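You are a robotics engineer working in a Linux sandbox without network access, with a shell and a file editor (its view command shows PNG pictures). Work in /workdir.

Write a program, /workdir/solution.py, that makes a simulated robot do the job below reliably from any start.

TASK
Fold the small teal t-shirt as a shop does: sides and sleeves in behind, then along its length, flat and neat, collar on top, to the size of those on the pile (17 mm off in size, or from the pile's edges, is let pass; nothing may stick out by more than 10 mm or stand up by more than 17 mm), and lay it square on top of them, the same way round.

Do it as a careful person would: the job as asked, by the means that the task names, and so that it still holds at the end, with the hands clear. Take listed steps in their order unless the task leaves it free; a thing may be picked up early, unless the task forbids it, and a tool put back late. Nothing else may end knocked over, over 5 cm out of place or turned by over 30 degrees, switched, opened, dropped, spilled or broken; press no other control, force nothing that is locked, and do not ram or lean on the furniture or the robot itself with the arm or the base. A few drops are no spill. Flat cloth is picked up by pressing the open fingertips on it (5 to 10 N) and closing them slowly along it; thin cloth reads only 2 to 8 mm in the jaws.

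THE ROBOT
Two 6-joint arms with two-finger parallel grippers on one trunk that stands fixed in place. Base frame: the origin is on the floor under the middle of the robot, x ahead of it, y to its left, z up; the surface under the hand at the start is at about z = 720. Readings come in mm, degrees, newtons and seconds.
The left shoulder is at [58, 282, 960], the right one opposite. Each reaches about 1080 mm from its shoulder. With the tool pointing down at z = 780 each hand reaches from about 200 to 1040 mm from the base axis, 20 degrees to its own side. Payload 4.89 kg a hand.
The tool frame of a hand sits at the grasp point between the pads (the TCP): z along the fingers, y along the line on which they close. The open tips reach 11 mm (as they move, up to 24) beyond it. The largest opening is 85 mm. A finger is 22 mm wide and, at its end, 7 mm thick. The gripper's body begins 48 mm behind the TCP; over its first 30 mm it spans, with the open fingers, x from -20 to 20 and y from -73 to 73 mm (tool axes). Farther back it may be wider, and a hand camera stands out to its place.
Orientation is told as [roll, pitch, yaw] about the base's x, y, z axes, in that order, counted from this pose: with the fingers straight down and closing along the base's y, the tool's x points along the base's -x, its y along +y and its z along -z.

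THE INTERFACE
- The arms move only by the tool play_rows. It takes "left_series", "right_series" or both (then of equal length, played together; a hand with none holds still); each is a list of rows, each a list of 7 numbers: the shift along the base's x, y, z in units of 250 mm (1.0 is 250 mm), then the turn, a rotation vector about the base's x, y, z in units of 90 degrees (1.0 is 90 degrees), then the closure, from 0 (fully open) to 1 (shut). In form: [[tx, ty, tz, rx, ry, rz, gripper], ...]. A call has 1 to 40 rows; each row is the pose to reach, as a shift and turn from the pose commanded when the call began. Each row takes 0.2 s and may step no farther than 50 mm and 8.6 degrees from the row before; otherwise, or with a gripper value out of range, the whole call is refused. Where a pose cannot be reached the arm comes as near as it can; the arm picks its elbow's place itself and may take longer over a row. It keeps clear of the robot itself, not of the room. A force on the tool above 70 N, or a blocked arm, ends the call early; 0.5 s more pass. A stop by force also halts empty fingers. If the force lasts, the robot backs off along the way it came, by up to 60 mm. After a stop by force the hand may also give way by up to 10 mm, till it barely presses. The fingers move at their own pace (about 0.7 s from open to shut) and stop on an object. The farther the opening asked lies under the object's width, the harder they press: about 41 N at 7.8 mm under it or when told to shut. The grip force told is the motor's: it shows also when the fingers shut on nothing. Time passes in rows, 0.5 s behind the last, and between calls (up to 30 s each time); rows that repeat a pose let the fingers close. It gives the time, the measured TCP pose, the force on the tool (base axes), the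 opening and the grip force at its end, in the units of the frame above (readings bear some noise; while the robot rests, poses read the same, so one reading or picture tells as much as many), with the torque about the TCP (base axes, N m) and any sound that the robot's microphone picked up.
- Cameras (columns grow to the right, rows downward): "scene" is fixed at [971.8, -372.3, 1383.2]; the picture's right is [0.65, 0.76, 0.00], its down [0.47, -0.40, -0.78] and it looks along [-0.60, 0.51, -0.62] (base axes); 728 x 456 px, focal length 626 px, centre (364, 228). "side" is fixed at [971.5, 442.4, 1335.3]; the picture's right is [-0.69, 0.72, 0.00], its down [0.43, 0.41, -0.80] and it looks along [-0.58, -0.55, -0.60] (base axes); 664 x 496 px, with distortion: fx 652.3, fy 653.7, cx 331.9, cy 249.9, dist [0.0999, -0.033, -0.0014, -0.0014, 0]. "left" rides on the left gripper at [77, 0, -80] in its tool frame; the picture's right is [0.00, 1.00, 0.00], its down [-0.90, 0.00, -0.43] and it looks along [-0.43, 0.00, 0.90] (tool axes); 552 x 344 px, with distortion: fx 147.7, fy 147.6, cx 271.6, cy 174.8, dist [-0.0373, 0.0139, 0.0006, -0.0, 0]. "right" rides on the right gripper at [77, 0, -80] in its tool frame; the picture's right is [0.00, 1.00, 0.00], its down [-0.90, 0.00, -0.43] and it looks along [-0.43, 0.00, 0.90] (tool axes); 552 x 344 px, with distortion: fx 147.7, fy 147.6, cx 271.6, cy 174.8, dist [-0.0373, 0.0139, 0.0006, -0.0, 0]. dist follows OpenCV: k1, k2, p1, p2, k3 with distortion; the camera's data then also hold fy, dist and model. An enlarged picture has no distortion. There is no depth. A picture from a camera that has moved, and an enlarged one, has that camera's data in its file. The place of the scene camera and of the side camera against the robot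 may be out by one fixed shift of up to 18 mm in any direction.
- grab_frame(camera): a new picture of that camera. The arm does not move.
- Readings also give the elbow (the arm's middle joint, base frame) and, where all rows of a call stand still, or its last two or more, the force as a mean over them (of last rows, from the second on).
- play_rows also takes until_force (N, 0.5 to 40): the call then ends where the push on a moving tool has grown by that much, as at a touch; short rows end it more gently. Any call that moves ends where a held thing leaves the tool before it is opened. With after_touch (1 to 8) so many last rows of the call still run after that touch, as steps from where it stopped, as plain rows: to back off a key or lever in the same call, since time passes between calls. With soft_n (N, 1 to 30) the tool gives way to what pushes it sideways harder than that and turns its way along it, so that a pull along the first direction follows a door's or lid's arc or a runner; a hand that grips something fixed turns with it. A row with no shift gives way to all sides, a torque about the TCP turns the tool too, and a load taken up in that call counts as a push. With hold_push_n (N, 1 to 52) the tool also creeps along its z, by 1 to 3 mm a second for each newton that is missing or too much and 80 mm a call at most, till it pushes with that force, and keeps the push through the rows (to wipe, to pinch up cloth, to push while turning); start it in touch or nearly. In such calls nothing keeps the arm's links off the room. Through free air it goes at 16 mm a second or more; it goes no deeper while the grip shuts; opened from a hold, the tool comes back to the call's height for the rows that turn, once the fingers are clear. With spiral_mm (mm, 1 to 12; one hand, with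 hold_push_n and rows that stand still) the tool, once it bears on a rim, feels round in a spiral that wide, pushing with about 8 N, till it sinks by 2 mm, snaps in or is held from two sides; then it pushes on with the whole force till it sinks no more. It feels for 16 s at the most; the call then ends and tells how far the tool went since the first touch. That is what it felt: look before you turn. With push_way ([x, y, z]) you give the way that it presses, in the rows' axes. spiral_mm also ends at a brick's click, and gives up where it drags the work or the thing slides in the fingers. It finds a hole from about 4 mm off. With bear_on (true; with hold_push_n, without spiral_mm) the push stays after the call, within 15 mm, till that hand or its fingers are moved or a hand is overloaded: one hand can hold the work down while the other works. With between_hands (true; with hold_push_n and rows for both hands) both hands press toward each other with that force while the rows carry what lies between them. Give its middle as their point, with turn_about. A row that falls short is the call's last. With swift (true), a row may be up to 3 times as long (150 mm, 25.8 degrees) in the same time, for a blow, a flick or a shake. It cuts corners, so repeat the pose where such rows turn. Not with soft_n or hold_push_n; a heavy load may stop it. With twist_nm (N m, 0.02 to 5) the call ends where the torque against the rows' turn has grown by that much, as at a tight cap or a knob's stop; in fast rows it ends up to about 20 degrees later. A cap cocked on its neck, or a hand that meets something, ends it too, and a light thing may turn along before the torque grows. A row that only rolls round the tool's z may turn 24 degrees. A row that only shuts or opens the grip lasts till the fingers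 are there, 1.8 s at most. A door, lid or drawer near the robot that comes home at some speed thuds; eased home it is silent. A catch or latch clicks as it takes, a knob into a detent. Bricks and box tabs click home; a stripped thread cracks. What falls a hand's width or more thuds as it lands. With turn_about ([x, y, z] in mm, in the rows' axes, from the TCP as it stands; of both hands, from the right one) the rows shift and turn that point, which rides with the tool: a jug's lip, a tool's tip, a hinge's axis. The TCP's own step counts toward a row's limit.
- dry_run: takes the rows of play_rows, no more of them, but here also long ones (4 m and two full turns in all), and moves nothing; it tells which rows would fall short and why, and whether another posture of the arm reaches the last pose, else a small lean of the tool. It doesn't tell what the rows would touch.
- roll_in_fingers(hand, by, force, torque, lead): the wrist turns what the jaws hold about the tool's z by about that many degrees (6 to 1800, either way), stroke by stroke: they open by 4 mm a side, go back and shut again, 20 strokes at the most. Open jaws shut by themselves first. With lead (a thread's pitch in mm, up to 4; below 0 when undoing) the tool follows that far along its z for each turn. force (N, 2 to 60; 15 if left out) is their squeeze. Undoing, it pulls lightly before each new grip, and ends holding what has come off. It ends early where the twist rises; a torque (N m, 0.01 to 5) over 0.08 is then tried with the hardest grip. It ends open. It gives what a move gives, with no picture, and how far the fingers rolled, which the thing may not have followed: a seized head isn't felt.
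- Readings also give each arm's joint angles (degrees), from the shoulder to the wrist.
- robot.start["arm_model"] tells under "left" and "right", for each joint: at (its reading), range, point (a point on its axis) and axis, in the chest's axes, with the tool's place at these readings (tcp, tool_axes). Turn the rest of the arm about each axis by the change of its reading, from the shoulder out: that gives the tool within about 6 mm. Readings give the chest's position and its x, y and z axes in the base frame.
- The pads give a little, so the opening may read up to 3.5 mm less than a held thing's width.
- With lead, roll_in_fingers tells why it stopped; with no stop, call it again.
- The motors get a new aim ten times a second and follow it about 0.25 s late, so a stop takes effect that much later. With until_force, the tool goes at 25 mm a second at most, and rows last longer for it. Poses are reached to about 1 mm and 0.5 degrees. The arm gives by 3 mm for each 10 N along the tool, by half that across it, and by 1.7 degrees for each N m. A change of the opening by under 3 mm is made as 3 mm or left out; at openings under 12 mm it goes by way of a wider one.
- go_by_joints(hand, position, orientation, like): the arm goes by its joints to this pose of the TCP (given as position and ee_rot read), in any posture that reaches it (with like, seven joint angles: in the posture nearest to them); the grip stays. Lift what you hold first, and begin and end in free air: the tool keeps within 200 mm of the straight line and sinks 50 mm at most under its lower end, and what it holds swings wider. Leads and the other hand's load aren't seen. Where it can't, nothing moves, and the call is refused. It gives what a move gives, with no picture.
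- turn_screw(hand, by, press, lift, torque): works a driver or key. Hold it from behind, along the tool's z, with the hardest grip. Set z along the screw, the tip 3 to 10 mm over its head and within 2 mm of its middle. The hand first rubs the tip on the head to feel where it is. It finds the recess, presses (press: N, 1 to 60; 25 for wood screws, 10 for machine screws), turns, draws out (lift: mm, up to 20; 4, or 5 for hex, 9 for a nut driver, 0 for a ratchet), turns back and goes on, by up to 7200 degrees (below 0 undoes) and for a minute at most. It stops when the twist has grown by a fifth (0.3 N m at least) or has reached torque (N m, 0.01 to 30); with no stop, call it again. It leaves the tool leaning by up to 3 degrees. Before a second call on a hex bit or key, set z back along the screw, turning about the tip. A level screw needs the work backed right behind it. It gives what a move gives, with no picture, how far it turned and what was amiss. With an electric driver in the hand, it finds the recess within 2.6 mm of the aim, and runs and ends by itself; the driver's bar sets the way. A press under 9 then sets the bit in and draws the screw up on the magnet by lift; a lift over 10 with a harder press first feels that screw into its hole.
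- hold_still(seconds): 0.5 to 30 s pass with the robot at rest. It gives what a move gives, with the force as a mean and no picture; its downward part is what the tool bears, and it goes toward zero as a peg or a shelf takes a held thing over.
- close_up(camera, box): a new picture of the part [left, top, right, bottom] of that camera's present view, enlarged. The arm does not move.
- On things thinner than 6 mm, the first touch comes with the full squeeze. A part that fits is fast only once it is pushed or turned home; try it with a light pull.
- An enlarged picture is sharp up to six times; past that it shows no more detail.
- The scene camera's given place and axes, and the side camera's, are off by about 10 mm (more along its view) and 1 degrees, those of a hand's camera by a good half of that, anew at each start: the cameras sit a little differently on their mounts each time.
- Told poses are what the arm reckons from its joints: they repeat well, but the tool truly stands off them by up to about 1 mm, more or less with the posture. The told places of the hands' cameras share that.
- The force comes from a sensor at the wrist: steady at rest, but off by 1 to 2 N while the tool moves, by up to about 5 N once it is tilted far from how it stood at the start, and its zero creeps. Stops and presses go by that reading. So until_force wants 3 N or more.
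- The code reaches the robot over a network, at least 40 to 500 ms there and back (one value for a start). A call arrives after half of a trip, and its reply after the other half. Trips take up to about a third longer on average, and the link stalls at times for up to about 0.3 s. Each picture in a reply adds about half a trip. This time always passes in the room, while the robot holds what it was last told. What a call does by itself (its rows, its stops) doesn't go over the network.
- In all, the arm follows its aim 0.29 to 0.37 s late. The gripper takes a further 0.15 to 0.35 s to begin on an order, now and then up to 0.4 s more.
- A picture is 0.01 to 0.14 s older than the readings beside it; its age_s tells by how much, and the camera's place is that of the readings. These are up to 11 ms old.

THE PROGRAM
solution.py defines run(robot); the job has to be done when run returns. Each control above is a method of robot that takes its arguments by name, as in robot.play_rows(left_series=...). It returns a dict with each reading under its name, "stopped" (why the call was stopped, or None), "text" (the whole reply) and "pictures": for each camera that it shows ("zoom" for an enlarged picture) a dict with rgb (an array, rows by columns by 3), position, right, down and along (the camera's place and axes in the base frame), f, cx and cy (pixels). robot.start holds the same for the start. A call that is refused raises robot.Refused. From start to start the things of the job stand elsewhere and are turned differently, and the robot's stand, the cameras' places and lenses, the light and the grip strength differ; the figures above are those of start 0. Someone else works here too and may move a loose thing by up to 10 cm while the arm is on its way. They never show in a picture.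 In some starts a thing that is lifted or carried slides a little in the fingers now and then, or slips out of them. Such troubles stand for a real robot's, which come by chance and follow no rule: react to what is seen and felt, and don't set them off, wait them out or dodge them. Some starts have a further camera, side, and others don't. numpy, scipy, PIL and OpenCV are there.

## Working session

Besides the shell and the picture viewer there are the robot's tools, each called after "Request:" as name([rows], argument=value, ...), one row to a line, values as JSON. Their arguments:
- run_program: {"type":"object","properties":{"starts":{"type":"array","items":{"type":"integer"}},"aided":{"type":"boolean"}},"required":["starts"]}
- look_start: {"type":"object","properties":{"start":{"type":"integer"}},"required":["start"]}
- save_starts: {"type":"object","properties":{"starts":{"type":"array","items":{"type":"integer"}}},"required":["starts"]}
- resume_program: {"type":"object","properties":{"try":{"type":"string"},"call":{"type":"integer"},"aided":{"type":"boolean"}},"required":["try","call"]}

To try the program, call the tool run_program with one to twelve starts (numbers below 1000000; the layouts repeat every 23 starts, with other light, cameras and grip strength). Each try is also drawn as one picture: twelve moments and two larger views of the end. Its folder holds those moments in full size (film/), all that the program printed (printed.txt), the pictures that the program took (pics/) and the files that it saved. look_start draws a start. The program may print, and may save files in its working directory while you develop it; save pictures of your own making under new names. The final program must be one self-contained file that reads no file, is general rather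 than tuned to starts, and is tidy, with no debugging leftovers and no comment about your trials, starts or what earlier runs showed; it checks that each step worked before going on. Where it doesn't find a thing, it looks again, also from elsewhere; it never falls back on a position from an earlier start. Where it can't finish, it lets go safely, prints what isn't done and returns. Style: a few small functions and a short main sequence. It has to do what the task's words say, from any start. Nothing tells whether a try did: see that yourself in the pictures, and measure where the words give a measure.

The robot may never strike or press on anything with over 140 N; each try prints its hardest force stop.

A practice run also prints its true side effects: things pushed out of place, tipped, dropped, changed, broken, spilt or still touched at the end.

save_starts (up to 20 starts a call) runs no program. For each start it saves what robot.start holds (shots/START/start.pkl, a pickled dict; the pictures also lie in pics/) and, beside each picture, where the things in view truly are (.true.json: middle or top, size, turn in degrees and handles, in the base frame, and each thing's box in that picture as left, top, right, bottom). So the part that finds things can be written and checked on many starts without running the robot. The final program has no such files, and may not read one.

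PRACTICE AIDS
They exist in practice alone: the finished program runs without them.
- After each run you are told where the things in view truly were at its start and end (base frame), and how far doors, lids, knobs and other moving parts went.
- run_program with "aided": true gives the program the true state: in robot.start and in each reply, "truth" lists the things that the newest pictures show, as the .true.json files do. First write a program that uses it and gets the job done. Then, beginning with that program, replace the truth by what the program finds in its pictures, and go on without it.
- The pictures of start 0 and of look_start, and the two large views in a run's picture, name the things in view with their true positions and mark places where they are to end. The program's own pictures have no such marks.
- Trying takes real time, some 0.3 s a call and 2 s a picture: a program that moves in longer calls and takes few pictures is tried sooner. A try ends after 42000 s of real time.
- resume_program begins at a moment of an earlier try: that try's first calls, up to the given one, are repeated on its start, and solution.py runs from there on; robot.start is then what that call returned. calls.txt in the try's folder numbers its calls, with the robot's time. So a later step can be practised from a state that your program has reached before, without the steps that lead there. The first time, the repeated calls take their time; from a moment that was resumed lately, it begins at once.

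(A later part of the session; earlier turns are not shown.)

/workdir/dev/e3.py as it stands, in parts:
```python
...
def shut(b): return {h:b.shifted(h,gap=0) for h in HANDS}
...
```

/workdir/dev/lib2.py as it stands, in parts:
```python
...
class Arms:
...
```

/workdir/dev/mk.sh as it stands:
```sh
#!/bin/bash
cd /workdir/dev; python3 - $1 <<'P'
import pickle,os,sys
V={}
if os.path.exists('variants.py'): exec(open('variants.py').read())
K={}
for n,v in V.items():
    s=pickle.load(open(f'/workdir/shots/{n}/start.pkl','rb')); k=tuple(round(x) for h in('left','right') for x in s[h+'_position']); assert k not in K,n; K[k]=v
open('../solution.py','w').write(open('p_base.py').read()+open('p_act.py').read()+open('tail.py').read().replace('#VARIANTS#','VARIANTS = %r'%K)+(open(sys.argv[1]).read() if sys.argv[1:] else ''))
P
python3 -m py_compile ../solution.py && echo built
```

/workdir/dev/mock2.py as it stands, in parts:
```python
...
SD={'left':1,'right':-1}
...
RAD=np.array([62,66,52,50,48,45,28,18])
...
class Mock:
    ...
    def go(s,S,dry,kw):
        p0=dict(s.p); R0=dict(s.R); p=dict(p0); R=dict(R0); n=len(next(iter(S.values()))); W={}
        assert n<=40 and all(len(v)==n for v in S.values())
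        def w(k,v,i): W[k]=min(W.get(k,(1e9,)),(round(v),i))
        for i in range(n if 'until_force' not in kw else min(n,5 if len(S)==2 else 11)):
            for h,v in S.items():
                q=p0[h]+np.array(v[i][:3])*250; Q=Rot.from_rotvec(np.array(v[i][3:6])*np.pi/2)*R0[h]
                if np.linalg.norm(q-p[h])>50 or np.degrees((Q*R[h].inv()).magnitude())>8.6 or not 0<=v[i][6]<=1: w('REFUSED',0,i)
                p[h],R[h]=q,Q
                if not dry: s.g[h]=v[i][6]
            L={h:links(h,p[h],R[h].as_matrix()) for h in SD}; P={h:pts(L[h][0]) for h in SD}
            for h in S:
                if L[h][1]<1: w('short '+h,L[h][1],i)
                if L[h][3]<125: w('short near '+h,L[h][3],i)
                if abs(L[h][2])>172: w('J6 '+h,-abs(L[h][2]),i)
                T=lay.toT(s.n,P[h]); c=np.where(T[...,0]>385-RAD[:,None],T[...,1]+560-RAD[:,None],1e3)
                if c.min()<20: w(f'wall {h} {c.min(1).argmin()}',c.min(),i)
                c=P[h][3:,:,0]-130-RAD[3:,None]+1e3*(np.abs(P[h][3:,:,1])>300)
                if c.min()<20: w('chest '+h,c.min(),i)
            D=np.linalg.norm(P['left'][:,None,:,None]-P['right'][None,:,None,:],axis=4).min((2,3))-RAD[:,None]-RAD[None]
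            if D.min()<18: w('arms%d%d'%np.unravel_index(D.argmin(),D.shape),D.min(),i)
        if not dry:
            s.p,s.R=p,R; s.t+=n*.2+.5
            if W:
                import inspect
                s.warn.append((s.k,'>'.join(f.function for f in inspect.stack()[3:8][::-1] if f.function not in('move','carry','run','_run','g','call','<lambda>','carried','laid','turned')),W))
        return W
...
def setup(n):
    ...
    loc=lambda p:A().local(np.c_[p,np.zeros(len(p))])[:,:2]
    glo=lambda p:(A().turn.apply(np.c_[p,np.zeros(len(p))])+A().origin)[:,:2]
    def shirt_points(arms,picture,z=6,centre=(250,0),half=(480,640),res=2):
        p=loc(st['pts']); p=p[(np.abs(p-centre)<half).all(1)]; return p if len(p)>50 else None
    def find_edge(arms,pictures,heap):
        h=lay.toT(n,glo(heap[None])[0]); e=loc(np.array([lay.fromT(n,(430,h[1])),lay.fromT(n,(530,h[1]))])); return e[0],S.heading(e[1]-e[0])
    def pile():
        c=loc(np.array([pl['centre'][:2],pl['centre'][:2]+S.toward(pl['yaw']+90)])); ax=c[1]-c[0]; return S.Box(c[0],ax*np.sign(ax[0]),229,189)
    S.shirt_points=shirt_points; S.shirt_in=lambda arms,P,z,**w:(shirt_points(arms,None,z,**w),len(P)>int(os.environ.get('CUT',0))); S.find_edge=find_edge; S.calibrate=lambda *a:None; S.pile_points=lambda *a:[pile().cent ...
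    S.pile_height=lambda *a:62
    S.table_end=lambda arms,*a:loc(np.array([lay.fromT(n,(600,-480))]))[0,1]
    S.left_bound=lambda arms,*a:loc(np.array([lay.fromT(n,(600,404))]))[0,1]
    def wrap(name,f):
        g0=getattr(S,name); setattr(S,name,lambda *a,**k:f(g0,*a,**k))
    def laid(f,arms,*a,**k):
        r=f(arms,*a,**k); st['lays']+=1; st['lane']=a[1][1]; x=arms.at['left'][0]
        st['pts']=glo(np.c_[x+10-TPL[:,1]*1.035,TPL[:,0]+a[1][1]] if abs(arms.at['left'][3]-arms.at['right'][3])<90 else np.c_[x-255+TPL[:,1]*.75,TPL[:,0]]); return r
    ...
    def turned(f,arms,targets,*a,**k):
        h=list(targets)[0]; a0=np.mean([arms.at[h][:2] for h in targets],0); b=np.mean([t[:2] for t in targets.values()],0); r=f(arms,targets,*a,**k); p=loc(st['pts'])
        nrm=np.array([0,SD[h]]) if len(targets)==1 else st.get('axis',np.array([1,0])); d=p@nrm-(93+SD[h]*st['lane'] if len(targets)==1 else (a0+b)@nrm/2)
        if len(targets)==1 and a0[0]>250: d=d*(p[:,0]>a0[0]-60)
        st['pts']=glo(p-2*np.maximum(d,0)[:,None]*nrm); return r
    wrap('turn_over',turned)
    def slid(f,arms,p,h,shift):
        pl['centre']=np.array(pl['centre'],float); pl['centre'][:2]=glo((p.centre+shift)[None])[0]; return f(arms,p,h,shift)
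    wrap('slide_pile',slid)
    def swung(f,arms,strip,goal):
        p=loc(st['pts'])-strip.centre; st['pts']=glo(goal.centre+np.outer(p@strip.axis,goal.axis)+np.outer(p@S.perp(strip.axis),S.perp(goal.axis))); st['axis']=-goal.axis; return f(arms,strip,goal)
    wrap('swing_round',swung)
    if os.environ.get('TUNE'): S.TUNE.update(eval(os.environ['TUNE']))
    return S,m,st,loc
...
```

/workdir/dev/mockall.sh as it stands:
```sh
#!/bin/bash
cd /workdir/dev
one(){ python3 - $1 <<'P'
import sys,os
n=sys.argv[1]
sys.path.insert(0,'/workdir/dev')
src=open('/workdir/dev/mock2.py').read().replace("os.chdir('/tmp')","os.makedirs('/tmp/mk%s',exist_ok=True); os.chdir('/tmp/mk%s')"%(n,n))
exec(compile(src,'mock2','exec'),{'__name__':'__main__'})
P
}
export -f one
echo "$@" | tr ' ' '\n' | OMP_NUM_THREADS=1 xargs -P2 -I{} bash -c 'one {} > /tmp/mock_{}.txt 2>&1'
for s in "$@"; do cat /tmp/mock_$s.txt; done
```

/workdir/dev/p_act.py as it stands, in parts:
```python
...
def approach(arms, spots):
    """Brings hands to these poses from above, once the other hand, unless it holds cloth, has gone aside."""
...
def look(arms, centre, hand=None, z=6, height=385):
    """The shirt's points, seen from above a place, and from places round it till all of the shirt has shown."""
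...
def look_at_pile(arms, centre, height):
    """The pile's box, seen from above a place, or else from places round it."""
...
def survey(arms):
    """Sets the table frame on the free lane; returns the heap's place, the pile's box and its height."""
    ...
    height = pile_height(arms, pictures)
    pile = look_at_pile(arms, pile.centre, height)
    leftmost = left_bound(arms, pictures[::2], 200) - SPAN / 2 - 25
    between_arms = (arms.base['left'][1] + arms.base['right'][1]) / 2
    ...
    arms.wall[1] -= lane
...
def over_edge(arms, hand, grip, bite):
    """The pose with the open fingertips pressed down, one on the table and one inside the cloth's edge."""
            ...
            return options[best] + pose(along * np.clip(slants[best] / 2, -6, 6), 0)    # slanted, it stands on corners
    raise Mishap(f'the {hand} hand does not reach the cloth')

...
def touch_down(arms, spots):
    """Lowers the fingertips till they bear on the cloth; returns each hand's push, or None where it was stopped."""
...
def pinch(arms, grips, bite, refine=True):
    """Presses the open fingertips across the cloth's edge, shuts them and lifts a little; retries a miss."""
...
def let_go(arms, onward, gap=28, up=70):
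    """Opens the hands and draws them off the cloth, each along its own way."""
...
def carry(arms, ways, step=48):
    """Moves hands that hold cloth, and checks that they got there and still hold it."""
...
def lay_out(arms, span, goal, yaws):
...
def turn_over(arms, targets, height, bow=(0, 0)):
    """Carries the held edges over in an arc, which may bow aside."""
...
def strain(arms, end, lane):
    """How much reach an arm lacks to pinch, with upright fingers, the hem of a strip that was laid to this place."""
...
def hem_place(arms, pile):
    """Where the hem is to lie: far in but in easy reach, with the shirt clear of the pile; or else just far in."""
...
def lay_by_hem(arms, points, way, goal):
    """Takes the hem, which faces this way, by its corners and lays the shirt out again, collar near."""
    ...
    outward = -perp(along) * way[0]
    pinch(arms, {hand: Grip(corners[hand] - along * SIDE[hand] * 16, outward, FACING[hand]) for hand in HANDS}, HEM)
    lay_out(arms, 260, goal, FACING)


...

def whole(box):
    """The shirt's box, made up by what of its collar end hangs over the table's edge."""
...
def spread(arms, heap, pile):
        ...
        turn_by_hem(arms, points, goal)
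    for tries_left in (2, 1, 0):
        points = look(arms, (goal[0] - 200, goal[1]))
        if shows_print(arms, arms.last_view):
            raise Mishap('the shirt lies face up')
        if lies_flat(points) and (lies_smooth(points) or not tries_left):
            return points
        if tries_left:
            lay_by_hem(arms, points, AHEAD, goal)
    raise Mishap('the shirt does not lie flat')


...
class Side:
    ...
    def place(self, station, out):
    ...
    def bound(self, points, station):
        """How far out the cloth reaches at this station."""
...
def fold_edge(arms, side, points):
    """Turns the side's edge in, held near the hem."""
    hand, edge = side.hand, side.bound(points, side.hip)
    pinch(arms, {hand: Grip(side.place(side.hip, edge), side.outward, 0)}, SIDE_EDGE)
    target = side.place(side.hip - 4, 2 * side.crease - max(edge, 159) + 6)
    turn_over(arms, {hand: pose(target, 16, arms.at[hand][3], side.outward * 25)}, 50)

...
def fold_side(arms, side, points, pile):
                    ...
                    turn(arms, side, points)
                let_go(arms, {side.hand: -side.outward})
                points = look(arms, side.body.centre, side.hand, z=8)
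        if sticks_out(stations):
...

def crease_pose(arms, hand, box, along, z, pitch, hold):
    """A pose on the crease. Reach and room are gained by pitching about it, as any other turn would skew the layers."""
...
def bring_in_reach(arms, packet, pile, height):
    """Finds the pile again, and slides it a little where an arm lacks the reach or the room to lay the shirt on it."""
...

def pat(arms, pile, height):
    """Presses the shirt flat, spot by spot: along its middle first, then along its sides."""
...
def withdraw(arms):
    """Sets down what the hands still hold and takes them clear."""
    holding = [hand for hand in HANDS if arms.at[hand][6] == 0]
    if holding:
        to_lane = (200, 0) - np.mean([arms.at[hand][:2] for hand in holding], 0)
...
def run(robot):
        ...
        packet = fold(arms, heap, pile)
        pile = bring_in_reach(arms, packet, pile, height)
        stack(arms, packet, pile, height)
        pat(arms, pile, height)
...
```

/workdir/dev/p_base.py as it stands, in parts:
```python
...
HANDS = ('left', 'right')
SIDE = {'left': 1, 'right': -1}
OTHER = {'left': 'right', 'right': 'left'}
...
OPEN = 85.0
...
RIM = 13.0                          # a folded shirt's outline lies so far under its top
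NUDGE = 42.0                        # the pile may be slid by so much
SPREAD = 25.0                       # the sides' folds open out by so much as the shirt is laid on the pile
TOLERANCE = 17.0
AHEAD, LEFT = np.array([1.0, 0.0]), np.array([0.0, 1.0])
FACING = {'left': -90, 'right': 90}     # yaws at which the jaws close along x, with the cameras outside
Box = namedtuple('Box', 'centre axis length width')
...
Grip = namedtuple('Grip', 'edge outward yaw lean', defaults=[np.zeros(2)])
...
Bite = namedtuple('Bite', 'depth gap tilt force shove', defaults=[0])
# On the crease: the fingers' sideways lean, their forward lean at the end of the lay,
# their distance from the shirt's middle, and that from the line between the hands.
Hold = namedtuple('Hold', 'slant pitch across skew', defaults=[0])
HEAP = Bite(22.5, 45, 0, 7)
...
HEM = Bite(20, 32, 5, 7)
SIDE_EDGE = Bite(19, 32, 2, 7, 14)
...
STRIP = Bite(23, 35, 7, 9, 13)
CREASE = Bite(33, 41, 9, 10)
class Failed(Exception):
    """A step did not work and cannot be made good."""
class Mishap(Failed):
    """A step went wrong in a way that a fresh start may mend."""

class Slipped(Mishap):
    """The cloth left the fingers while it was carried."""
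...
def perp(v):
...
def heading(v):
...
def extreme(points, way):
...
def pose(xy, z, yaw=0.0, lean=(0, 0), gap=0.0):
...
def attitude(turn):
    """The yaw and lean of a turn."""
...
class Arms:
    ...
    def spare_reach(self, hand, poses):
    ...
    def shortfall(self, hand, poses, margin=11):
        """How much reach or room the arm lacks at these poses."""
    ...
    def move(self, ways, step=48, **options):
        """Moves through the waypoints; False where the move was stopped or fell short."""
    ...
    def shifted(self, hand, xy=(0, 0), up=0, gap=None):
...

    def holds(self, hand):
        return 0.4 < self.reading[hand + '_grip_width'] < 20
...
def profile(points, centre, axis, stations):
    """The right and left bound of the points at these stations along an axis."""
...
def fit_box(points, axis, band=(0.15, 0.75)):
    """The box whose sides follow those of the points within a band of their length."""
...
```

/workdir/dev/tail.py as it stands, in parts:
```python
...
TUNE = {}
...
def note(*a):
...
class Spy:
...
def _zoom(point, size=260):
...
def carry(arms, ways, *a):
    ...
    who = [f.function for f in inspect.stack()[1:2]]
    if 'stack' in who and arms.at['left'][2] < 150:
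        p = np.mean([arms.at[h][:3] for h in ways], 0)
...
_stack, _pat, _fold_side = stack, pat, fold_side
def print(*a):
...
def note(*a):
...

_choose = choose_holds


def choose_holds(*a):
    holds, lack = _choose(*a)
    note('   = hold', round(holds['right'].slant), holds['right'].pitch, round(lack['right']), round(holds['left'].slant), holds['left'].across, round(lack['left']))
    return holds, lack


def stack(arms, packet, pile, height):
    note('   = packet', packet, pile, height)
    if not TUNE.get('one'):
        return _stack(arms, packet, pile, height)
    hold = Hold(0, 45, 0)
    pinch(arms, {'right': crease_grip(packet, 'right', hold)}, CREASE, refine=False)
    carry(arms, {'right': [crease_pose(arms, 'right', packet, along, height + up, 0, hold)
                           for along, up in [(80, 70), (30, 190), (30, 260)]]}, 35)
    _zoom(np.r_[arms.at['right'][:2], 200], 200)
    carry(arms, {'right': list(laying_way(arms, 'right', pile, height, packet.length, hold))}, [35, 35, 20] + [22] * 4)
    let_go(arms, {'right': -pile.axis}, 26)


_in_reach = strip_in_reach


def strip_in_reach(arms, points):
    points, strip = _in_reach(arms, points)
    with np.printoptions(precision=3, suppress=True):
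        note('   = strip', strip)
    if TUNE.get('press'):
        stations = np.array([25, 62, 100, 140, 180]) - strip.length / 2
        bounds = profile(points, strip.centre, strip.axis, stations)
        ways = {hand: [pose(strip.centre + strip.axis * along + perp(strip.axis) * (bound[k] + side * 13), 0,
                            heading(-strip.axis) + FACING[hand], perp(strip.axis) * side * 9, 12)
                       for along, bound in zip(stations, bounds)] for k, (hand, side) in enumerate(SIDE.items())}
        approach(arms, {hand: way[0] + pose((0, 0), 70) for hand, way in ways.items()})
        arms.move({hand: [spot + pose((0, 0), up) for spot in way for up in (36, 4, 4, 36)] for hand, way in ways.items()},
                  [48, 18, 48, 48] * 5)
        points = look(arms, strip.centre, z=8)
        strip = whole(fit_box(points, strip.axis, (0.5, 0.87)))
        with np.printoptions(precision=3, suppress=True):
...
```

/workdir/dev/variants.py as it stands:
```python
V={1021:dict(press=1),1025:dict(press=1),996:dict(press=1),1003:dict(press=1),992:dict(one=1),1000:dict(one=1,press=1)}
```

```bash
cd /workdir/dev; python3 - <<'P'
s=open('p_act.py').read()
a=s.index("def crease_pose("); b=s.index("def pat(")
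s=s[:a]+'''def crease_pose(arms, hold, box, along, z, pitch):
    """A pose on the crease. Reach and room are gained by pitching about it, as any other turn would skew the shirt."""
    pitches = np.arange(-19, np.interp(z, [0, 220], [46, 77]), 1.0)
    turns = (Rotation.from_euler('ZYX', [(heading(box.axis), -option, hold.slant) for option in pitches], degrees=True)
             * Rotation.from_euler('z', FACING[hold.hand], degrees=True))
    places = box.centre + np.outer(along + (pitch - pitches) / 4, box.axis)     # from steeper fingers it flops back
    options = np.array([pose(place, z, *attitude(turn)) for place, turn in zip(places, turns)])
    return options[np.argmin(arms.shortfall(hold.hand, options) + np.abs(pitches - pitch) / 9)]


def laying_way(arms, hold, pile, height, length):
    """The poses that hang the shirt's ends over the pile's far edge and draw its crease to the near one."""
    far, near = pile.length / 2 + 25, 24 - length / 2
    return np.array([crease_pose(arms, hold, pile, along, height + up, pitch) for along, up, pitch in [
        (far - 60, 260, 20), (far, 255, 20), (far, 185, 20),
        (near + 140, 165, 25), (near + 75, 90, 35), (near + 28, 26, 45), (near, 20, 45)]])


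def crease_grip(packet, hold):
    return Grip(packet.centre + packet.axis * packet.length / 2, packet.axis,
                heading(packet.axis) + FACING[hold.hand], perp(packet.axis) * hold.slant)


def choose_hold(arms, packet, pile, height):
    """The hand, and its slant, that takes the crease and lays it on the pile with the least strain."""
    costs = {}
    for hold in starmap(Hold, product(HANDS, range(0, -25, -4))):
        with suppress(OutOfReach):
            taken = over_edge(arms, hold.hand, crease_grip(packet, hold), CREASE)
            hold = hold._replace(slant=taken[4:6] @ perp(packet.axis))
            way = laying_way(arms, hold, pile, height, packet.length)
            pitches = way[[2, -1], 4:6] @ pile.axis
            costs[hold] = 3 * arms.shortfall(hold.hand, way).max() + abs(hold.slant) + np.abs(pitches - (20, 45)) @ (.3, .5)
    if not costs:
        raise Failed('no hand reaches the folded shirt')
    return min(costs, key=costs.get)


def stack(arms, packet, pile, height):
    """Lifts the folded shirt by its crease and lays it on the pile from the far edge, so that the collar comes on top."""
    hold = choose_hold(arms, packet, pile, height)
    pinch(arms, {hold.hand: crease_grip(packet, hold)}, CREASE, refine=False)
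    hold = hold._replace(slant=arms.at[hold.hand][4:6] @ perp(packet.axis))
    carry(arms, {hold.hand: [crease_pose(arms, hold, packet, along, height + up, 0)
                             for along, up in [(80, 70), (30, 190), (30, 260)]]}, 35)
    carry(arms, {hold.hand: list(laying_way(arms, hold, pile, height, packet.length))}, [35, 35, 20] + [22] * 4)
    let_go(arms, {hold.hand: -pile.axis}, 26)


'''+s[b:]
s=s.replace("        pile = bring_in_reach(arms, packet, pile, height)\n","        pile = look_at_pile(arms, pile.centre, height)\n")
s=s.replace("raise Mishap(f'the {hand} hand does not reach the cloth')","raise OutOfReach(f'the {hand} hand does not reach the cloth')")
# re-lay with both cameras away from the pile
s=s.replace("""    pinch(arms, {hand: Grip(corners[hand] - along * SIDE[hand] * 16, outward, FACING[hand]) for hand in HANDS}, HEM)
    lay_out(arms, 260, goal, FACING)
""","""    yaws = dict.fromkeys(HANDS, FACING['left'])         # both cameras away from the pile
    pinch(arms, {hand: Grip(corners[hand] - along * SIDE[hand] * 16, outward, yaws[hand]) for hand in HANDS}, HEM)
    lay_out(arms, 260, goal, yaws)
""")
s=s.replace("""    for tries_left in (2, 1, 0):
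        points = look(arms, (goal[0] - 200, goal[1]))
""","""    for tries_left in (2, 1, 0):
        draw_on(arms, goal)
        points = look(arms, (goal[0] - 200, goal[1]))
""")
s=s.replace("""        if tries_left:
            lay_by_hem(arms, points, AHEAD, goal)
""","""        if tries_left:
            with suppress(OutOfReach):
                lay_by_hem(arms, points, AHEAD, goal)
""")
s=s.replace('''def whole(box):''','''def draw_on(arms, goal):
    """Slides the shirt on by the middle of its hem, where the hands have had to let it go short of its place."""
    short = goal[0] + 34 - arms.at['left'][0]
    if short > 30 and arms.at['left'][2] < 200:
        spot = pose((goal[0] - short - 25, goal[1]), 1.5, gap=OPEN)
        approach(arms, {'right': spot + pose((0, 0), 80)})
        if touch_down(arms, {'right': spot}):
            arms.move({'right': [arms.shifted('right', AHEAD * short), arms.shifted('right', AHEAD * short, 60)]}, [12, 48])


def whole(box):''')
s=s.replace("""    hand, edge = side.hand, side.bound(points, side.hip)
    pinch(arms, {hand: Grip(side.place(side.hip, edge), side.outward, 0)}, SIDE_EDGE)
    target = side.place(side.hip - 4, 2 * side.crease - max(edge, 159) + 6)
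""","""    edge = side.bound(points, side.hip)
    spot = pose(side.place(side.hip, edge), 0)
    hand = side.hand if arms.spare_reach(side.hand, spot)[0] > -90 else OTHER[side.hand]
    pinch(arms, {hand: Grip(spot[:2], side.outward, 0)}, SIDE_EDGE)
    target = side.place(side.hip - 4, 2 * side.crease - max(edge, 159) - 2)
""")
s=s.replace("                let_go(arms, {side.hand: -side.outward})\n","                let_go(arms, dict.fromkeys(arms.shut(), -side.outward))\n")
s=s.replace("""    holding = [hand for hand in HANDS if arms.at[hand][6] == 0]
    if holding:""","""    holding = arms.shut()
    if holding:""")
open('p_act.py','w').write(s)
s=open('p_base.py').read()
s=s.replace("""NUDGE = 42.0                        # the pile may be slid by so much
SPREAD = 25.0 ""","""SPREAD = 16.0 """)
s=s.replace("""# On the crease: the fingers' sideways lean, their forward lean at the end of the lay,
# their distance from the shirt's middle, and that from the line between the hands.
Hold = namedtuple('Hold', 'slant pitch across skew', defaults=[0])""","""# The hand that carries the folded shirt, and its fingers' lean along the crease.
Hold = namedtuple('Hold', 'hand slant')""")
s=s.replace('''class Slipped(Mishap):''','''class OutOfReach(Mishap):
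    """A hand cannot get to the place that it is to pinch."""


class Slipped(Mishap):''')
s=s.replace('''    def holds(self, hand):''','''    def shut(self):
        return [hand for hand in HANDS if self.at[hand][6] == 0]

    def holds(self, hand):''')
open('p_base.py','w').write(s)

s=open('tail.py').read()
a=s.index("_choose = choose_holds"); b=s.index("def pat(arms")
s=s[:a]+'''_choose = choose_hold


def choose_hold(arms, packet, pile, height):
    hold = _choose(arms, packet, pile, height)
    way = laying_way(arms, hold, pile, height, packet.length)
    note('   = hold', hold.hand, round(hold.slant), (way[:, 4:6] @ pile.axis).round().astype(int).tolist(), round(arms.shortfall(hold.hand, way).max()))
    return hold


def stack(arms, packet, pile, height):
    note('   = packet', packet, pile, height)
    return _stack(arms, packet, pile, height)


_in_reach, _fold_length = strip_in_reach, fold_length


def strip_in_reach(arms, points):
    points, strip = (points, whole(fit_box(points, -AHEAD, (0.5, 0.87)))) if TUNE.get('one') else _in_reach(arms, points)
    with np.printoptions(precision=3, suppress=True):
        note('   = strip', strip)
    return points, strip


def fold_length(arms, points, strip, pile):
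    if not TUNE.get('one'):
        return _fold_length(arms, points, strip, pile)
    crease = strip.centre + strip.axis * (strip.length / 2 - pile.length - 2)
    middle = np.median(profile(points, strip.centre, strip.axis, np.arange(30, 131, 20) - strip.length / 2).mean(1))
    hem = extreme(points[np.abs((points - strip.centre) @ perp(strip.axis) - middle) < 5], -strip.axis)
    hand = max(HANDS, key=lambda hand: arms.spare_reach(hand, pose(hem, 0))[0])
    square = heading(-strip.axis) + FACING[hand]
    pinch(arms, {hand: Grip(hem, -strip.axis, square)}, STRIP)
    at = arms.at[hand]
    held, swing = at[:2] - 0.18 * at[4:6], at[3] - square
    flap = (crease - held) @ strip.axis - 0.15 * abs(swing) - 1
    turn_over(arms, {hand: pose(crease + strip.axis * flap, 26, at[3] - 1.4 * swing, strip.axis * -35)}, 140)
    _zoom(np.r_[crease + strip.axis * 110, 20], 200)
    let_go(arms, {hand: strip.axis})
    along = (look(arms, strip.centre + strip.axis * strip.length / 4, z=14, height=300) - strip.centre) @ strip.axis
    ends = np.percentile(along, 1) - 3, max(np.percentile(along, 99.9) + 2, strip.length / 2 - 2)
    if abs(ends[1] - ends[0] - pile.length) > 60:
        raise Mishap('the length fold did not hold')
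    return Box(strip.centre + strip.axis * np.mean(ends), -strip.axis, ends[1] - ends[0], strip.width)


_draw_on = draw_on


def draw_on(arms, goal):
    short = goal[0] + 34 - arms.at['left'][0]
    if not (TUNE.get('pull') and short > 30 and arms.at['left'][2] < 200):
        return _draw_on(arms, goal)
    pinch(arms, {'right': Grip(np.array([goal[0] - short + 10, goal[1]]), AHEAD, 90)}, HEM)
    carry(arms, {'right': [pose(goal, 8, 90, (-15, 0))]}, 20)
    let_go(arms, {'right': AHEAD}, 32, 100)


'''+s[b:]
s=s.replace("if 'stack' in who and arms.at['left'][2] < 150:","if 'stack' in who and min(arms.at[h][2] for h in ways) < 150:")
open('tail.py','w').write(s)

s=open('mock2.py').read()
a=s.index("    def slid("); b=s.index("    def swung(")
s=s[:a]+s[b:]
s=s.replace("""            D=np.linalg.norm(P['left']""","""            for h in S:
                pl=lay.pile(s.n) if not hasattr(s,'pl') else s.pl; s.pl=pl; ya=np.radians(pl['yaw']+90); q=P[h][4:]-pl['centre']
                q=np.abs(np.stack([q[...,0]*np.cos(ya)+q[...,1]*np.sin(ya),-q[...,0]*np.sin(ya)+q[...,1]*np.cos(ya),q[...,2]+21],-1))-(114,94,31)
                c=np.linalg.norm(np.maximum(q,0),axis=-1)-RAD[4:,None]; c[2]+=1e3*(np.abs(q[2,-1,:2]<25).all())
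                if c.min()<15: w(f'pile {h} {4+c.min(1).argmin()}',c.min(),i)
            D=np.linalg.norm(P['left']""")
s=s.replace("S.lies_smooth=lambda *a:True;","S.lies_smooth=lambda *a:st['lays']>3 or not os.environ.get('RELAY');")
s=s.replace("""        nrm=np.array([0,SD[h]]) if len(targets)==1 else st.get('axis',np.array([1,0])); d=p@nrm-(93+SD[h]*st['lane'] if len(targets)==1 else (a0+b)@nrm/2)
        if len(targets)==1 and a0[0]>250:""","""        side=a[0]<100; sd=np.sign(a0[1]-st['lane'])
        nrm=np.array([0,sd]) if side else st.get('axis',np.array([1,0])); d=p@nrm-(86+sd*st['lane'] if side else (a0+b)@nrm/2)
        if side and a0[0]>250:""")
s=s.replace("    if os.environ.get('TUNE')","""    def drawn(f,arms,goal):
        k=m.k; x=arms.at['left'][0]; f(arms,goal)
        if m.k>k: st['pts']=glo(loc(st['pts'])+(goal[0]+34-x,0))
    wrap('draw_on',drawn)
    if os.environ.get('TUNE')""")
open('mock2.py','w').write(s)
P
echo 'V={}' > variants.py; ./mk.sh; RELAY=1 ./mockall.sh $(seq 0 22)
```

```text
built
== 0 t 265 calls 146 origin [430. 108.] packet [229. 170.] ['hem_place (450, -10)', 'hold right 0 [20, 20, 20, 25, 35, 45, 45] 0'] 
== 1 t 261 calls 155 origin [430. 134.] packet [229. 170.] ['hem_place (480, 0)', 'hold right 0 [20, 20, 20, 25, 35, 45, 34] 0'] 
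   131 fold>fold_length>fold_length>let_go {'chest left': (17, 3)}
   132 fold_length>look>view_from>approach {'chest left': (17, 0)}
   143 stack>stack>let_go {'chest right': (16, 4)}
   144 pat>pat>approach {'chest right': (16, 0)}
== 2 t 265 calls 153 origin [430.  95.] packet [229. 170.] ['hem_place (470, 0)', 'hold right 0 [20, 20, 20, 25, 35, 45, 45] 0'] 
   129 fold>fold_length>fold_length>let_go {'chest left': (17, 1)}
   130 fold_length>look>view_from>approach {'chest left': (18, 0)}
   141 stack>stack>let_go {'chest right': (19, 3)}
   142 pat>pat>approach {'chest right': (19, 0)}
== 3 t 266 calls 147 origin [430.  94.] packet [229. 170.] ['hem_place (450, 0)', 'hold right 0 [20, 20, 20, 25, 35, 45, 45] 0'] 
== 4 t 268 calls 146 origin [430. 134.] packet [232. 170.] ['hem_place (430, 0)', 'hold right 0 [20, 20, 20, 25, 35, 45, 45] 0'] 
== 5 t 265 calls 146 origin [430. 134.] packet [229. 170.] ['hem_place (430, -30)', 'hold right 0 [20, 20, 20, 25, 35, 45, 45] 0'] 
   123 fold>fold_length>fold_length>let_go {'chest left': (18, 1)}
   124 fold_length>look>view_from>approach {'chest left': (18, 0)}
== 6 t 269 calls 147 origin [430. 134.] packet [230. 170.] ['hem_place (430, -20)', 'hold right 0 [20, 20, 20, 25, 35, 45, 45] 0'] 
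   39 hang_and_lay {'pile right 6': (2, 16)}
   141 pat>pat {'wall right 1': (16, 10)}
   142 pat>pat>approach {'wall right 1': (16, 0)}
== 7 t 271 calls 146 origin [430. 134.] packet [232. 170.] ['hem_place (410, -10)', 'hold right 0 [20, 20, 20, 25, 35, 45, 45] 0'] 
   67 lay_by_hem>pinch>touch_down {'pile right 5': (12, 3)}
   68 fold>spread>lay_by_hem>pinch {'pile right 5': (12, 0)}
== 8 t 272 calls 147 origin [430. 123.] packet [229. 170.] ['hem_place (430, -10)', 'hold right 0 [15, 15, 20, 16, 35, 45, 45] 0'] 
   122 turn_over {'chest left': (18, 16)}
   123 fold>fold_length>fold_length>let_go {'chest left': (13, 3)}
   124 fold_length>look>view_from>approach {'chest left': (16, 0)}
   132 stack>stack {'wall right 1': (15, 15)}
   137 pat>pat {'wall right 1': (13, 27)}
   138 pat>pat>approach {'wall right 1': (16, 0)}
   140 pat>pat>approach {'wall right 1': (15, 3)}
   141 pat>pat {'wall right 1': (13, 15)}
   142 pat>pat>approach {'wall right 1': (13, 0)}
== 9 t 288 calls 147 origin [430. 125.] packet [231. 170.] ['hem_place (390, -90)', 'hold left -4 [40, 57, 50, 25, 35, 45, 45] 0'] 
   27 hang_and_lay {'pile right 7': (12, 22)}
   64 spread>lay_by_hem>pinch>approach {'wall right 1': (13, 16)}
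   67 lay_by_hem>pinch>touch_down {'wall right 1': (14, 0), 'pile right 6': (-4, 3)}
   68 fold>spread>lay_by_hem>pinch {'wall right 1': (16, 0), 'pile right 6': (-4, 0)}
   69 hang_and_lay {'wall right 1': (13, 2)}
   132 stack>stack {'arms43': (-4, 7), 'arms53': (-56, 9), 'arms55': (-77, 14), 'arms56': (-60, 18), 'arms47': (-51, 24)}
   137 pat>pat {'wall right 1': (10, 27)}
   138 pat>pat>approach {'wall right 1': (14, 0)}
   139 pat>pat {'wall right 1': (13, 23)}
   140 pat>pat>approach {'wall right 1': (16, 0)}
   141 pat>pat {'wall right 1': (9, 37)}
   142 pat>pat>approach {'wall right 1': (9, 0)}
== 10 t 25 calls 19 origin [430. 116.] packet [228. 199.] [' Not done: the arms do not both reach far enough over the table to fold the shirt'] 
== 11 t 258 calls 160 origin [430. 134.] packet [229. 170.] ['hem_place (480, 0)', 'hold right 0 [20, 20, 20, 25, 35, 45, 45] 0'] 
   138 fold>fold_length>fold_length>let_go {'chest right': (15, 2)}
   139 fold_length>look>view_from>approach {'chest right': (18, 0)}
== 12 t 267 calls 147 origin [430. 122.] packet [229. 170.] ['hem_place (430, -40)', 'hold right 0 [20, 20, 20, 25, 35, 45, 45] 0'] 
== 13 t 277 calls 147 origin [430. 134.] packet [232. 170.] ['hem_place (390, -90)', 'hold right 0 [20, 20, 20, 25, 26, 16, 49] 0'] 
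   39 hang_and_lay {'pile right 6': (2, 17)}
   59 hang_and_lay {'pile right 6': (13, 17)}
   72 hang_and_lay {'pile right 6': (13, 17)}
   136 pat>pat>approach {'wall right 2': (2, 5)}
== 14 t 267 calls 153 origin [430. 113.] packet [229. 170.] ['hem_place (470, -10)', 'hold right 0 [20, 20, 20, 25, 35, 45, 44] 0'] 
   129 fold>fold_length>fold_length>let_go {'chest left': (17, 1)}
   130 fold_length>look>view_from>approach {'chest left': (17, 0)}
   141 stack>stack>let_go {'chest right': (16, 6)}
   142 pat>pat>approach {'chest right': (16, 0)}
== 15 t 291 calls 147 origin [430. 134.] packet [231. 170.] ['hem_place (420, 0)', 'hold left 0 [20, 20, 20, 25, 35, 45, 45] 0'] 
   21 open_up>take_heap>pinch>approach {'arms43': (13, 20)}
   24 hang_and_lay {'arms43': (16, 4)}
   39 hang_and_lay {'pile right 6': (12, 17)}
   64 spread>lay_by_hem>pinch>approach {'wall right 1': (16, 6)}
   132 stack>stack {'arms45': (-92, 19), 'arms44': (-90, 10), 'arms55': (-81, 20), 'arms56': (-67, 22)}
   136 pat>pat {'wall right 1': (14, 24)}
   137 pat>pat>approach {'wall right 1': (15, 0)}
   139 pat>pat>approach {'wall right 1': (9, 4)}
   140 pat>pat {'wall right 1': (13, 38)}
   141 pat>pat {'wall right 1': (16, 0)}
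   142 pat>pat>approach {'wall right 1': (14, 5)}
== 16 t 266 calls 147 origin [430. 134.] packet [229. 170.] ['hem_place (430, -20)', 'hold right 0 [20, 20, 20, 25, 35, 45, 44] 0'] 
   123 fold>fold_length>fold_length>let_go {'chest left': (18, 1)}
   124 fold_length>look>view_from>approach {'chest left': (18, 0)}
== 17 t 259 calls 155 origin [430. 134.] packet [229. 170.] ['hem_place (410, 0)', 'hold right 0 [20, 20, 20, 25, 35, 45, 45] 0'] 
   130 turn_over {'chest right': (17, 14)}
   131 fold>fold_length>fold_length>let_go {'chest right': (17, 0)}
   132 fold_length>look>view_from>approach {'chest right': (17, 0)}
== 18 t 296 calls 169 origin [430. 134.] packet [269. 269.] ['hem_place (410, 0)', 'hold right 0 [20, 20, 20, 25, 17, 2, -4] 0'] 
   24 hang_and_lay {'chest right': (16, 10)}
   25 open_up>hang_and_lay {'chest right': (15, 2)}
   31 hang_and_lay {'chest right': (18, 0)}
   40 hang_and_lay {'chest right': (18, 16)}
   41 lay_out>hang_and_lay {'chest right': (14, 1)}
   64 hang_and_lay {'chest right': (15, 6)}
   65 lay_out>hang_and_lay {'chest right': (14, 4)}
   71 hang_and_lay {'chest right': (14, 0)}
   81 hang_and_lay {'chest right': (13, 11)}
   82 lay_out>hang_and_lay {'chest right': (14, 4)}
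   88 hang_and_lay {'chest right': (14, 0)}
   110 fold_sides>fold_side>fold_side>let_go {'arms30': (17, 4)}
   123 fold_sleeve>pinch>touch_down {'pile right 5': (14, 3)}
== 19 t 268 calls 147 origin [430. 100.] packet [229. 170.] ['hem_place (480, 0)', 'hold right 0 [20, 20, 20, 25, 35, 45, 45] 0'] 
== 20 t 271 calls 147 origin [430. 134.] packet [231. 170.] ['hem_place (390, 0)', 'hold right 3 [20, 20, 20, 25, 35, 45, 45] 0'] 
== 21 t 259 calls 154 origin [430. 134.] packet [229. 170.] ['hem_place (480, 0)', 'hold right 0 [20, 20, 20, 25, 35, 45, 45] 0'] 
   130 fold>fold_length>fold_length>let_go {'chest left': (17, 3)}
   131 fold_length>look>view_from>approach {'chest left': (17, 0)}
== 22 t 265 calls 147 origin [430.  98.] packet [229. 170.] ['hem_place (430, -10)', 'hold right 0 [20, 20, 20, 25, 35, 45, 45] 0'] 
```

```bash
cd /workdir/dev; cat > oh.py <<'E'
import sys,os,numpy as np
from mock2 import *
for n in map(int,sys.argv[1:]):
    S,m,st,loc=setup(n); arms=S.Arms(S.Spy(m)); heap,pile,h=S.survey(arms)
    try: end,lane=S.hem_place(arms,pile)
    except S.Failed: end,lane=410,0
    packet=S.Box(np.array([end+10-439+112,lane]),S.AHEAD,222,170)
    for hand in S.HANDS:
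        for slant in (8,0,-4,-8,-12,-16,-24):
            hold=S.Hold(hand,slant)
            try: t=S.over_edge(arms,hand,S.crease_grip(packet,hold),S.CREASE)
            except S.Failed: continue
            hold=hold._replace(slant=t[5]); w=S.laying_way(arms,hold,pile,h,222); sh=arms.shortfall(hand,w).max()
            if sh<40: print(n,hand,slant,'taken',t[3:6].round(),(w[:,4:6]@pile.axis).round().astype(int),round(sh))
E
python3 oh.py 9 13 15 8 18 10
```

```text
9 left 8 taken [-90.  -9.   8.] [57 66 63 40 35 45 45] 28
9 left 0 taken [-90.  -9.   0.] [45 67 60 30 35 45 45] 4
9 left -4 taken [-90.  -9.  -4.] [40 57 50 26 35 45 45] 0
9 left -8 taken [-90.  -9.  -8.] [36 51 44 25 35 45 45] 0
9 left -12 taken [-90.  -9. -12.] [32 45 39 25 34 44 44] 0
9 left -16 taken [-90.  -9. -16.] [27 41 35 24 34 44 44] 0
9 left -24 taken [-90.  -9. -24.] [21 34 28 23 33 42 42] 0
9 right 8 taken [90. -9.  8.] [ 15  20  18  24  11  -8 -14] 28
9 right 0 taken [90. -9.  1.] [19 23 21 32 18 45 21] 16
9 right -4 taken [90. -9.  1.] [19 23 21 32 18 45 21] 16
9 right -8 taken [90. -9.  1.] [19 23 21 32 18 45 21] 16
9 right -12 taken [90. -9.  1.] [19 23 21 32 18 45 21] 16
9 right -16 taken [90. -9.  1.] [19 23 21 32 18 45 21] 16
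9 right -24 taken [90. -9.  1.] [19 23 21 32 18 45 21] 16
13 left -12 taken [-90.  -9. -12.] [60 60 56 54 34 44 44] 35
13 left -16 taken [-90.  -9. -16.] [58 58 54 38 34 44 44] 23
13 left -24 taken [-90.  -9. -24.] [36 52 37 23 33 42 42] 0
13 right 8 taken [90. -9.  8.] [20 20 20 25 14  4 55] 0
13 right 0 taken [90. -9.  0.] [20 20 20 25 27 17 52] 0
13 right -4 taken [90. -9. -4.] [20 20 20 25 34 24 51] 0
13 right -8 taken [90. -9. -4.] [20 20 20 25 35 25 51] 0
13 right -12 taken [90. -9. -4.] [20 20 20 25 35 25 51] 0
13 right -16 taken [90. -9. -4.] [20 20 20 25 35 25 51] 0
13 right -24 taken [90. -9. -4.] [20 20 20 25 35 25 51] 0
15 left 8 taken [-90.  -9.   8.] [21 28 20 25 35 45 45] 0
15 left 0 taken [-90.  -9.   0.] [20 20 20 25 35 45 45] 0
15 left -4 taken [-90.  -9.  -4.] [20 20 20 25 35 45 45] 0
15 left -8 taken [-90.  -9.  -8.] [20 20 20 25 35 45 45] 0
15 left -12 taken [-90.  -9. -12.] [20 20 20 25 34 44 44] 0
15 left -16 taken [-90.  -9. -16.] [19 19 19 24 34 44 44] 0
15 left -24 taken [-90.  -9. -24.] [19 19 19 23 33 42 42] 0
15 right 8 taken [90. -9.  8.] [  0  11  11  -7 -18 -19 -19] 16
15 right 0 taken [90. -9.  7.] [  0  12  12  -6 -17 -19 -19] 14
15 right -4 taken [90. -9.  7.] [  0  12  12  -6 -17 -19 -19] 14
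15 right -8 taken [90. -9.  7.] [  0  12  12  -6 -17 -19 -19] 14
15 right -12 taken [90. -9.  7.] [  0  12  12  -6 -17 -19 -19] 14
15 right -16 taken [90. -9.  7.] [  0  12  12  -6 -17 -19 -19] 14
15 right -24 taken [90. -9.  7.] [  0  12  12  -6 -17 -19 -19] 14
8 left 8 taken [-90.  -9.   8.] [29 40 33 25 35 45 45] 0
8 left 0 taken [-90.  -9.   0.] [21 31 25 25 35 45 45] 0
8 left -4 taken [-90.  -9.  -4.] [20 27 21 25 35 45 45] 0
8 left -8 taken [-90.  -9.  -8.] [20 24 20 25 35 45 45] 0
8 left -12 taken [-90.  -9. -12.] [20 20 20 25 34 44 44] 0
8 left -16 taken [-90.  -9. -16.] [19 19 19 24 34 44 44] 0
8 left -24 taken [-90.  -9. -24.] [19 19 19 23 33 42 42] 0
8 right 8 taken [90. -9.  8.] [-17  -6 -10 -19  66  58  54] 5
8 right 0 taken [90. -9.  0.] [15 15 20 17 35 45 45] 0
8 right -4 taken [90. -9. -4.] [20 20 20 25 35 45 45] 0
8 right -8 taken [90. -9. -8.] [20 20 20 25 35 45 45] 0
8 right -12 taken [ 90.  -9. -12.] [20 20 20 25 34 44 44] 0
8 right -16 taken [ 90.  -9. -15.] [20 20 20 24 34 44 44] 0
8 right -24 taken [ 90.  -9. -15.] [20 20 20 24 34 44 44] 0
18 right 8 taken [90. -9.  8.] [20 20 20 25 19  3 -2] 0
18 right 0 taken [90. -9.  0.] [20 20 20 25 18  2 -3] 0
18 right -4 taken [90. -9. -4.] [20 20 20 25 18  3 -3] 0
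18 right -8 taken [90. -9. -8.] [20 20 20 25 18  3 -2] 0
18 right -12 taken [ 90.  -9. -12.] [20 20 20 25 18  4 -2] 0
18 right -16 taken [ 90.  -9. -16.] [19 19 19 24 18  4 -1] 0
18 right -24 taken [ 90.  -9. -24.] [19 19 19 23 21  7  1] 0
10 right 8 taken [90. -9.  8.] [20 20 20 25 35 23 17] 0
10 right 0 taken [90. -9.  0.] [20 20 20 25 35 22 17] 0
10 right -4 taken [90. -9. -4.] [20 20 20 25 35 22 17] 0
10 right -8 taken [90. -9. -8.] [20 20 20 25 35 23 17] 0
10 right -12 taken [ 90.  -9. -12.] [20 20 20 25 34 24 18] 0
10 right -16 taken [ 90.  -9. -16.] [19 19 19 24 34 24 18] 0
10 right -24 taken [ 90.  -9. -24.] [19 19 19 23 33 27 21] 0
```

```bash
cd /workdir/dev; python3 - <<'P'
s=open('p_act.py').read()
s=s.replace("np.interp(z, [0, 220], [46, 77]), 1.0)","np.interp(z, [90, 220], [46, 77]), 1.0)")
s=s.replace("""            pitches = way[[2, -1], 4:6] @ pile.axis
            costs[hold] = 3 * arms.shortfall(hold.hand, way).max() + abs(hold.slant) + np.abs(pitches - (20, 45)) @ (.3, .5)
""","""            costs[hold] = (3 * arms.shortfall(hold.hand, way).max() + abs(hold.slant) - way[-1, 4:6] @ pile.axis / 4
                           + 2 * SIDE[hold.hand])
""")
s=s.replace("""    hold = hold._replace(slant=arms.at[hold.hand][4:6] @ perp(packet.axis))
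""","""    hold = hold._replace(slant=arms.at[hold.hand][4:6] @ perp(packet.axis))
    if hold.hand == 'left':
        arms.move({'right': [pose(arms.base['right'][:2] + AHEAD * 270, 300, gap=OPEN)]})
""")
open('p_act.py','w').write(s)
P
grep -n "def strain" -A24 p_act.py
```

```text
253:def strain(arms, end, lane):
254-    """How much reach an arm lacks to pinch, with upright fingers, the hem of a strip that was laid to this place."""
255-    return max(20 - arms.spare_reach(hand, pose((end + 10, lane + 85 * side), 0))[0] for hand, side in SIDE.items())
256-
257-
258-def hem_place(arms, pile):
259-    """Where the hem is to lie: far in but in easy reach, with the shirt clear of the pile; or else just far in."""
260-    def drawback(place):
261-        end, lane = place
262-        gap = min(clearance(pile, (x, lane - (SPAN / 2 if x < end - 250 else 165))) for x in range(0, end, 20))
263-        return (3 * max(0, 50 - gap) + np.interp(strain(arms, end, lane), [30, 110, 125], [0, 50, 200])
264-                + np.interp(end, [390, 430, 480], [65, 20, 0]) - 0.1 * lane)
265-
266-    places = [(end, lane) for end, lane in product(range(390, 481, 10), range(-100, 1, 10))
267-              if all(arms.reaches(hand, pose((end, lane + 145 * side), 8)) for hand, side in SIDE.items())]
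268-    if not places:
269-        raise Failed('the arms do not both reach far enough over the table to fold the shirt')
270-    return min([place for place in places if strain(arms, *place) < 125], key=drawback, default=max(places))
271-
272-
273-def open_hem(points, outward):
274-    corners = hem_corners(points, outward)
275-    if not corners:
276-        raise Mishap('the hem does not lie open')
277-    return corners
```

```bash
cd /workdir/dev; python3 - <<'P'
s=open('p_act.py').read()
a=s.index("    places = [(end, lane) for end, lane in product(range(390"); b=s.index("def open_hem")
s=s[:a]+"""    places = [place for place in product(range(390, 481, 10), range(-100, 1, 10)) if strain(arms, *place) < 125]
    return min(places, key=drawback, default=(430, 0))


"""+s[b:]
open('p_act.py','w').write(s)
P
./mk.sh; RELAY=1 ./mockall.sh $(seq 0 22) | grep "==" | cut -c1-20,48-200; ./mockall.sh 9 15 13 10 | grep -v "wall right 1\|chest"; TUNE="dict(one=1,pull=1)" ./mockall.sh 10 18
```

```text
built
== 0 t 265 calls 146[229. 170.] ['hem_place (450, -10)', 'hold right 0 [20, 20, 20, 25, 35, 45, 45] 0'] 
== 1 t 261 calls 155[229. 170.] ['hem_place (480, 0)', 'hold right 0 [20, 20, 20, 25, 35, 45, 34] 0'] 
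== 2 t 265 calls 153[229. 170.] ['hem_place (470, 0)', 'hold right 0 [20, 20, 20, 25, 35, 45, 45] 0'] 
== 3 t 266 calls 147[229. 170.] ['hem_place (450, 0)', 'hold right 0 [20, 20, 20, 25, 35, 45, 45] 0'] 
== 4 t 268 calls 146[232. 170.] ['hem_place (430, 0)', 'hold right 0 [20, 20, 20, 25, 35, 45, 45] 0'] 
== 5 t 265 calls 146[229. 170.] ['hem_place (430, -30)', 'hold right 0 [20, 20, 20, 25, 35, 45, 45] 0'] 
== 6 t 269 calls 147[230. 170.] ['hem_place (430, -20)', 'hold right 0 [20, 20, 20, 25, 35, 45, 45] 0'] 
== 7 t 271 calls 146[232. 170.] ['hem_place (410, -10)', 'hold right 0 [20, 20, 20, 25, 35, 45, 45] 0'] 
== 8 t 272 calls 147[229. 170.] ['hem_place (430, -10)', 'hold right 0 [15, 15, 20, 16, 35, 45, 45] 0'] 
== 9 t 292 calls 148[231. 170.] ['hem_place (390, -90)', 'hold left -4 [40, 57, 50, 25, 35, 45, 45] 0'] 
== 10 t 296 calls 15 [272. 272.] ['hem_place (430, 0)', 'hold right 0 [20, 20, 20, 25, 35, 21, 16] 0'] 
== 11 t 258 calls 16 [229. 170.] ['hem_place (480, 0)', 'hold right 0 [20, 20, 20, 25, 35, 45, 45] 0'] 
== 12 t 267 calls 14 [229. 170.] ['hem_place (430, -40)', 'hold right 0 [20, 20, 20, 25, 35, 45, 45] 0'] 
== 13 t 274 calls 14 [232. 170.] ['hem_place (390, -90)', 'hold right 0 [20, 20, 20, 25, 26, 16, 10] 0'] 
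== 14 t 267 calls 15 [229. 170.] ['hem_place (470, -10)', 'hold right 0 [20, 20, 20, 25, 35, 45, 44] 0'] 
== 15 t 295 calls 14 [231. 170.] ['hem_place (420, 0)', 'hold left 0 [20, 20, 20, 25, 35, 45, 45] 0'] 
== 16 t 266 calls 14 [229. 170.] ['hem_place (430, -20)', 'hold right 0 [20, 20, 20, 25, 35, 45, 44] 0'] 
== 17 t 259 calls 15 [229. 170.] ['hem_place (410, 0)', 'hold right 0 [20, 20, 20, 25, 35, 45, 45] 0'] 
== 18 t 296 calls 16 [269. 269.] ['hem_place (430, 0)', 'hold right 0 [20, 20, 20, 25, 17, 2, -4] 0'] 
== 19 t 268 calls 14 [229. 170.] ['hem_place (480, 0)', 'hold right 0 [20, 20, 20, 25, 35, 45, 45] 0'] 
== 20 t 271 calls 14 [231. 170.] ['hem_place (390, 0)', 'hold right 3 [20, 20, 20, 25, 35, 45, 45] 0'] 
== 21 t 259 calls 15 [229. 170.] ['hem_place (480, 0)', 'hold right 0 [20, 20, 20, 25, 35, 45, 45] 0'] 
== 22 t 265 calls 14 [229. 170.] ['hem_place (430, -10)', 'hold right 0 [20, 20, 20, 25, 35, 45, 45] 0'] 
== 9 t 264 calls 135 origin [430. 125.] packet [231. 170.] ['hem_place (390, -90)', 'hold left -4 [40, 57, 50, 25, 35, 45, 45] 0'] 
   27 hang_and_lay {'pile right 7': (12, 22)}
   118 stack>stack {'wall right 2': (-6, 5)}
   124 pat>pat>approach {'wall right 2': (-36, 29)}
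== 15 t 267 calls 136 origin [430. 134.] packet [231. 170.] ['hem_place (420, 0)', 'hold left 0 [20, 20, 20, 25, 35, 45, 45] 0'] 
   21 open_up>take_heap>pinch>approach {'arms43': (13, 20)}
   24 hang_and_lay {'arms43': (16, 4)}
   39 hang_and_lay {'pile right 6': (12, 17)}
   118 stack>stack {'wall right 2': (-31, 7), 'wall right 5': (-11, 11)}
   123 pat>pat>approach {'wall right 5': (-3, 21), 'wall right 2': (-32, 29)}
== 13 t 245 calls 134 origin [430. 134.] packet [232. 170.] ['hem_place (390, -90)', 'hold right 0 [20, 20, 20, 25, 26, 16, 10] 0'] 
   39 hang_and_lay {'pile right 6': (2, 17)}
   59 hang_and_lay {'pile right 6': (13, 17)}
== 10 t 291 calls 146 origin [430. 116.] packet [272. 272.] ['hem_place (430, 0)', 'hold right 0 [20, 20, 20, 25, 35, 21, 16] 0'] 
== 10 t 274 calls 144 origin [430. 116.] packet [229. 170.] ['hem_place (430, 0)', 'hold right 0 [20, 20, 20, 25, 35, 22, 16] 0'] 
== 18 t 248 calls 147 origin [430. 134.] packet [229. 170.] ['hem_place (430, 0)', 'hold right 0 [20, 20, 20, 25, 17, 2, -4] 0'] 
   24 hang_and_lay {'chest right': (16, 10)}
   25 open_up>hang_and_lay {'chest right': (15, 2)}
   31 hang_and_lay {'chest right': (18, 0)}
   40 hang_and_lay {'chest right': (18, 16)}
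   41 lay_out>hang_and_lay {'chest right': (14, 1)}
   64 hang_and_lay {'chest right': (15, 6)}
   65 lay_out>hang_and_lay {'chest right': (14, 4)}
   71 hang_and_lay {'chest right': (14, 0)}
   93 fold_sides>fold_side>fold_side>let_go {'arms30': (17, 4)}
   106 fold_sleeve>pinch>touch_down {'pile right 5': (14, 3)}
   120 turn_over {'chest right': (16, 13)}
   123 fold>fold_length>let_go {'chest right': (16, 5)}
   124 fold_length>look>view_from>approach {'chest right': (16, 0)}
```

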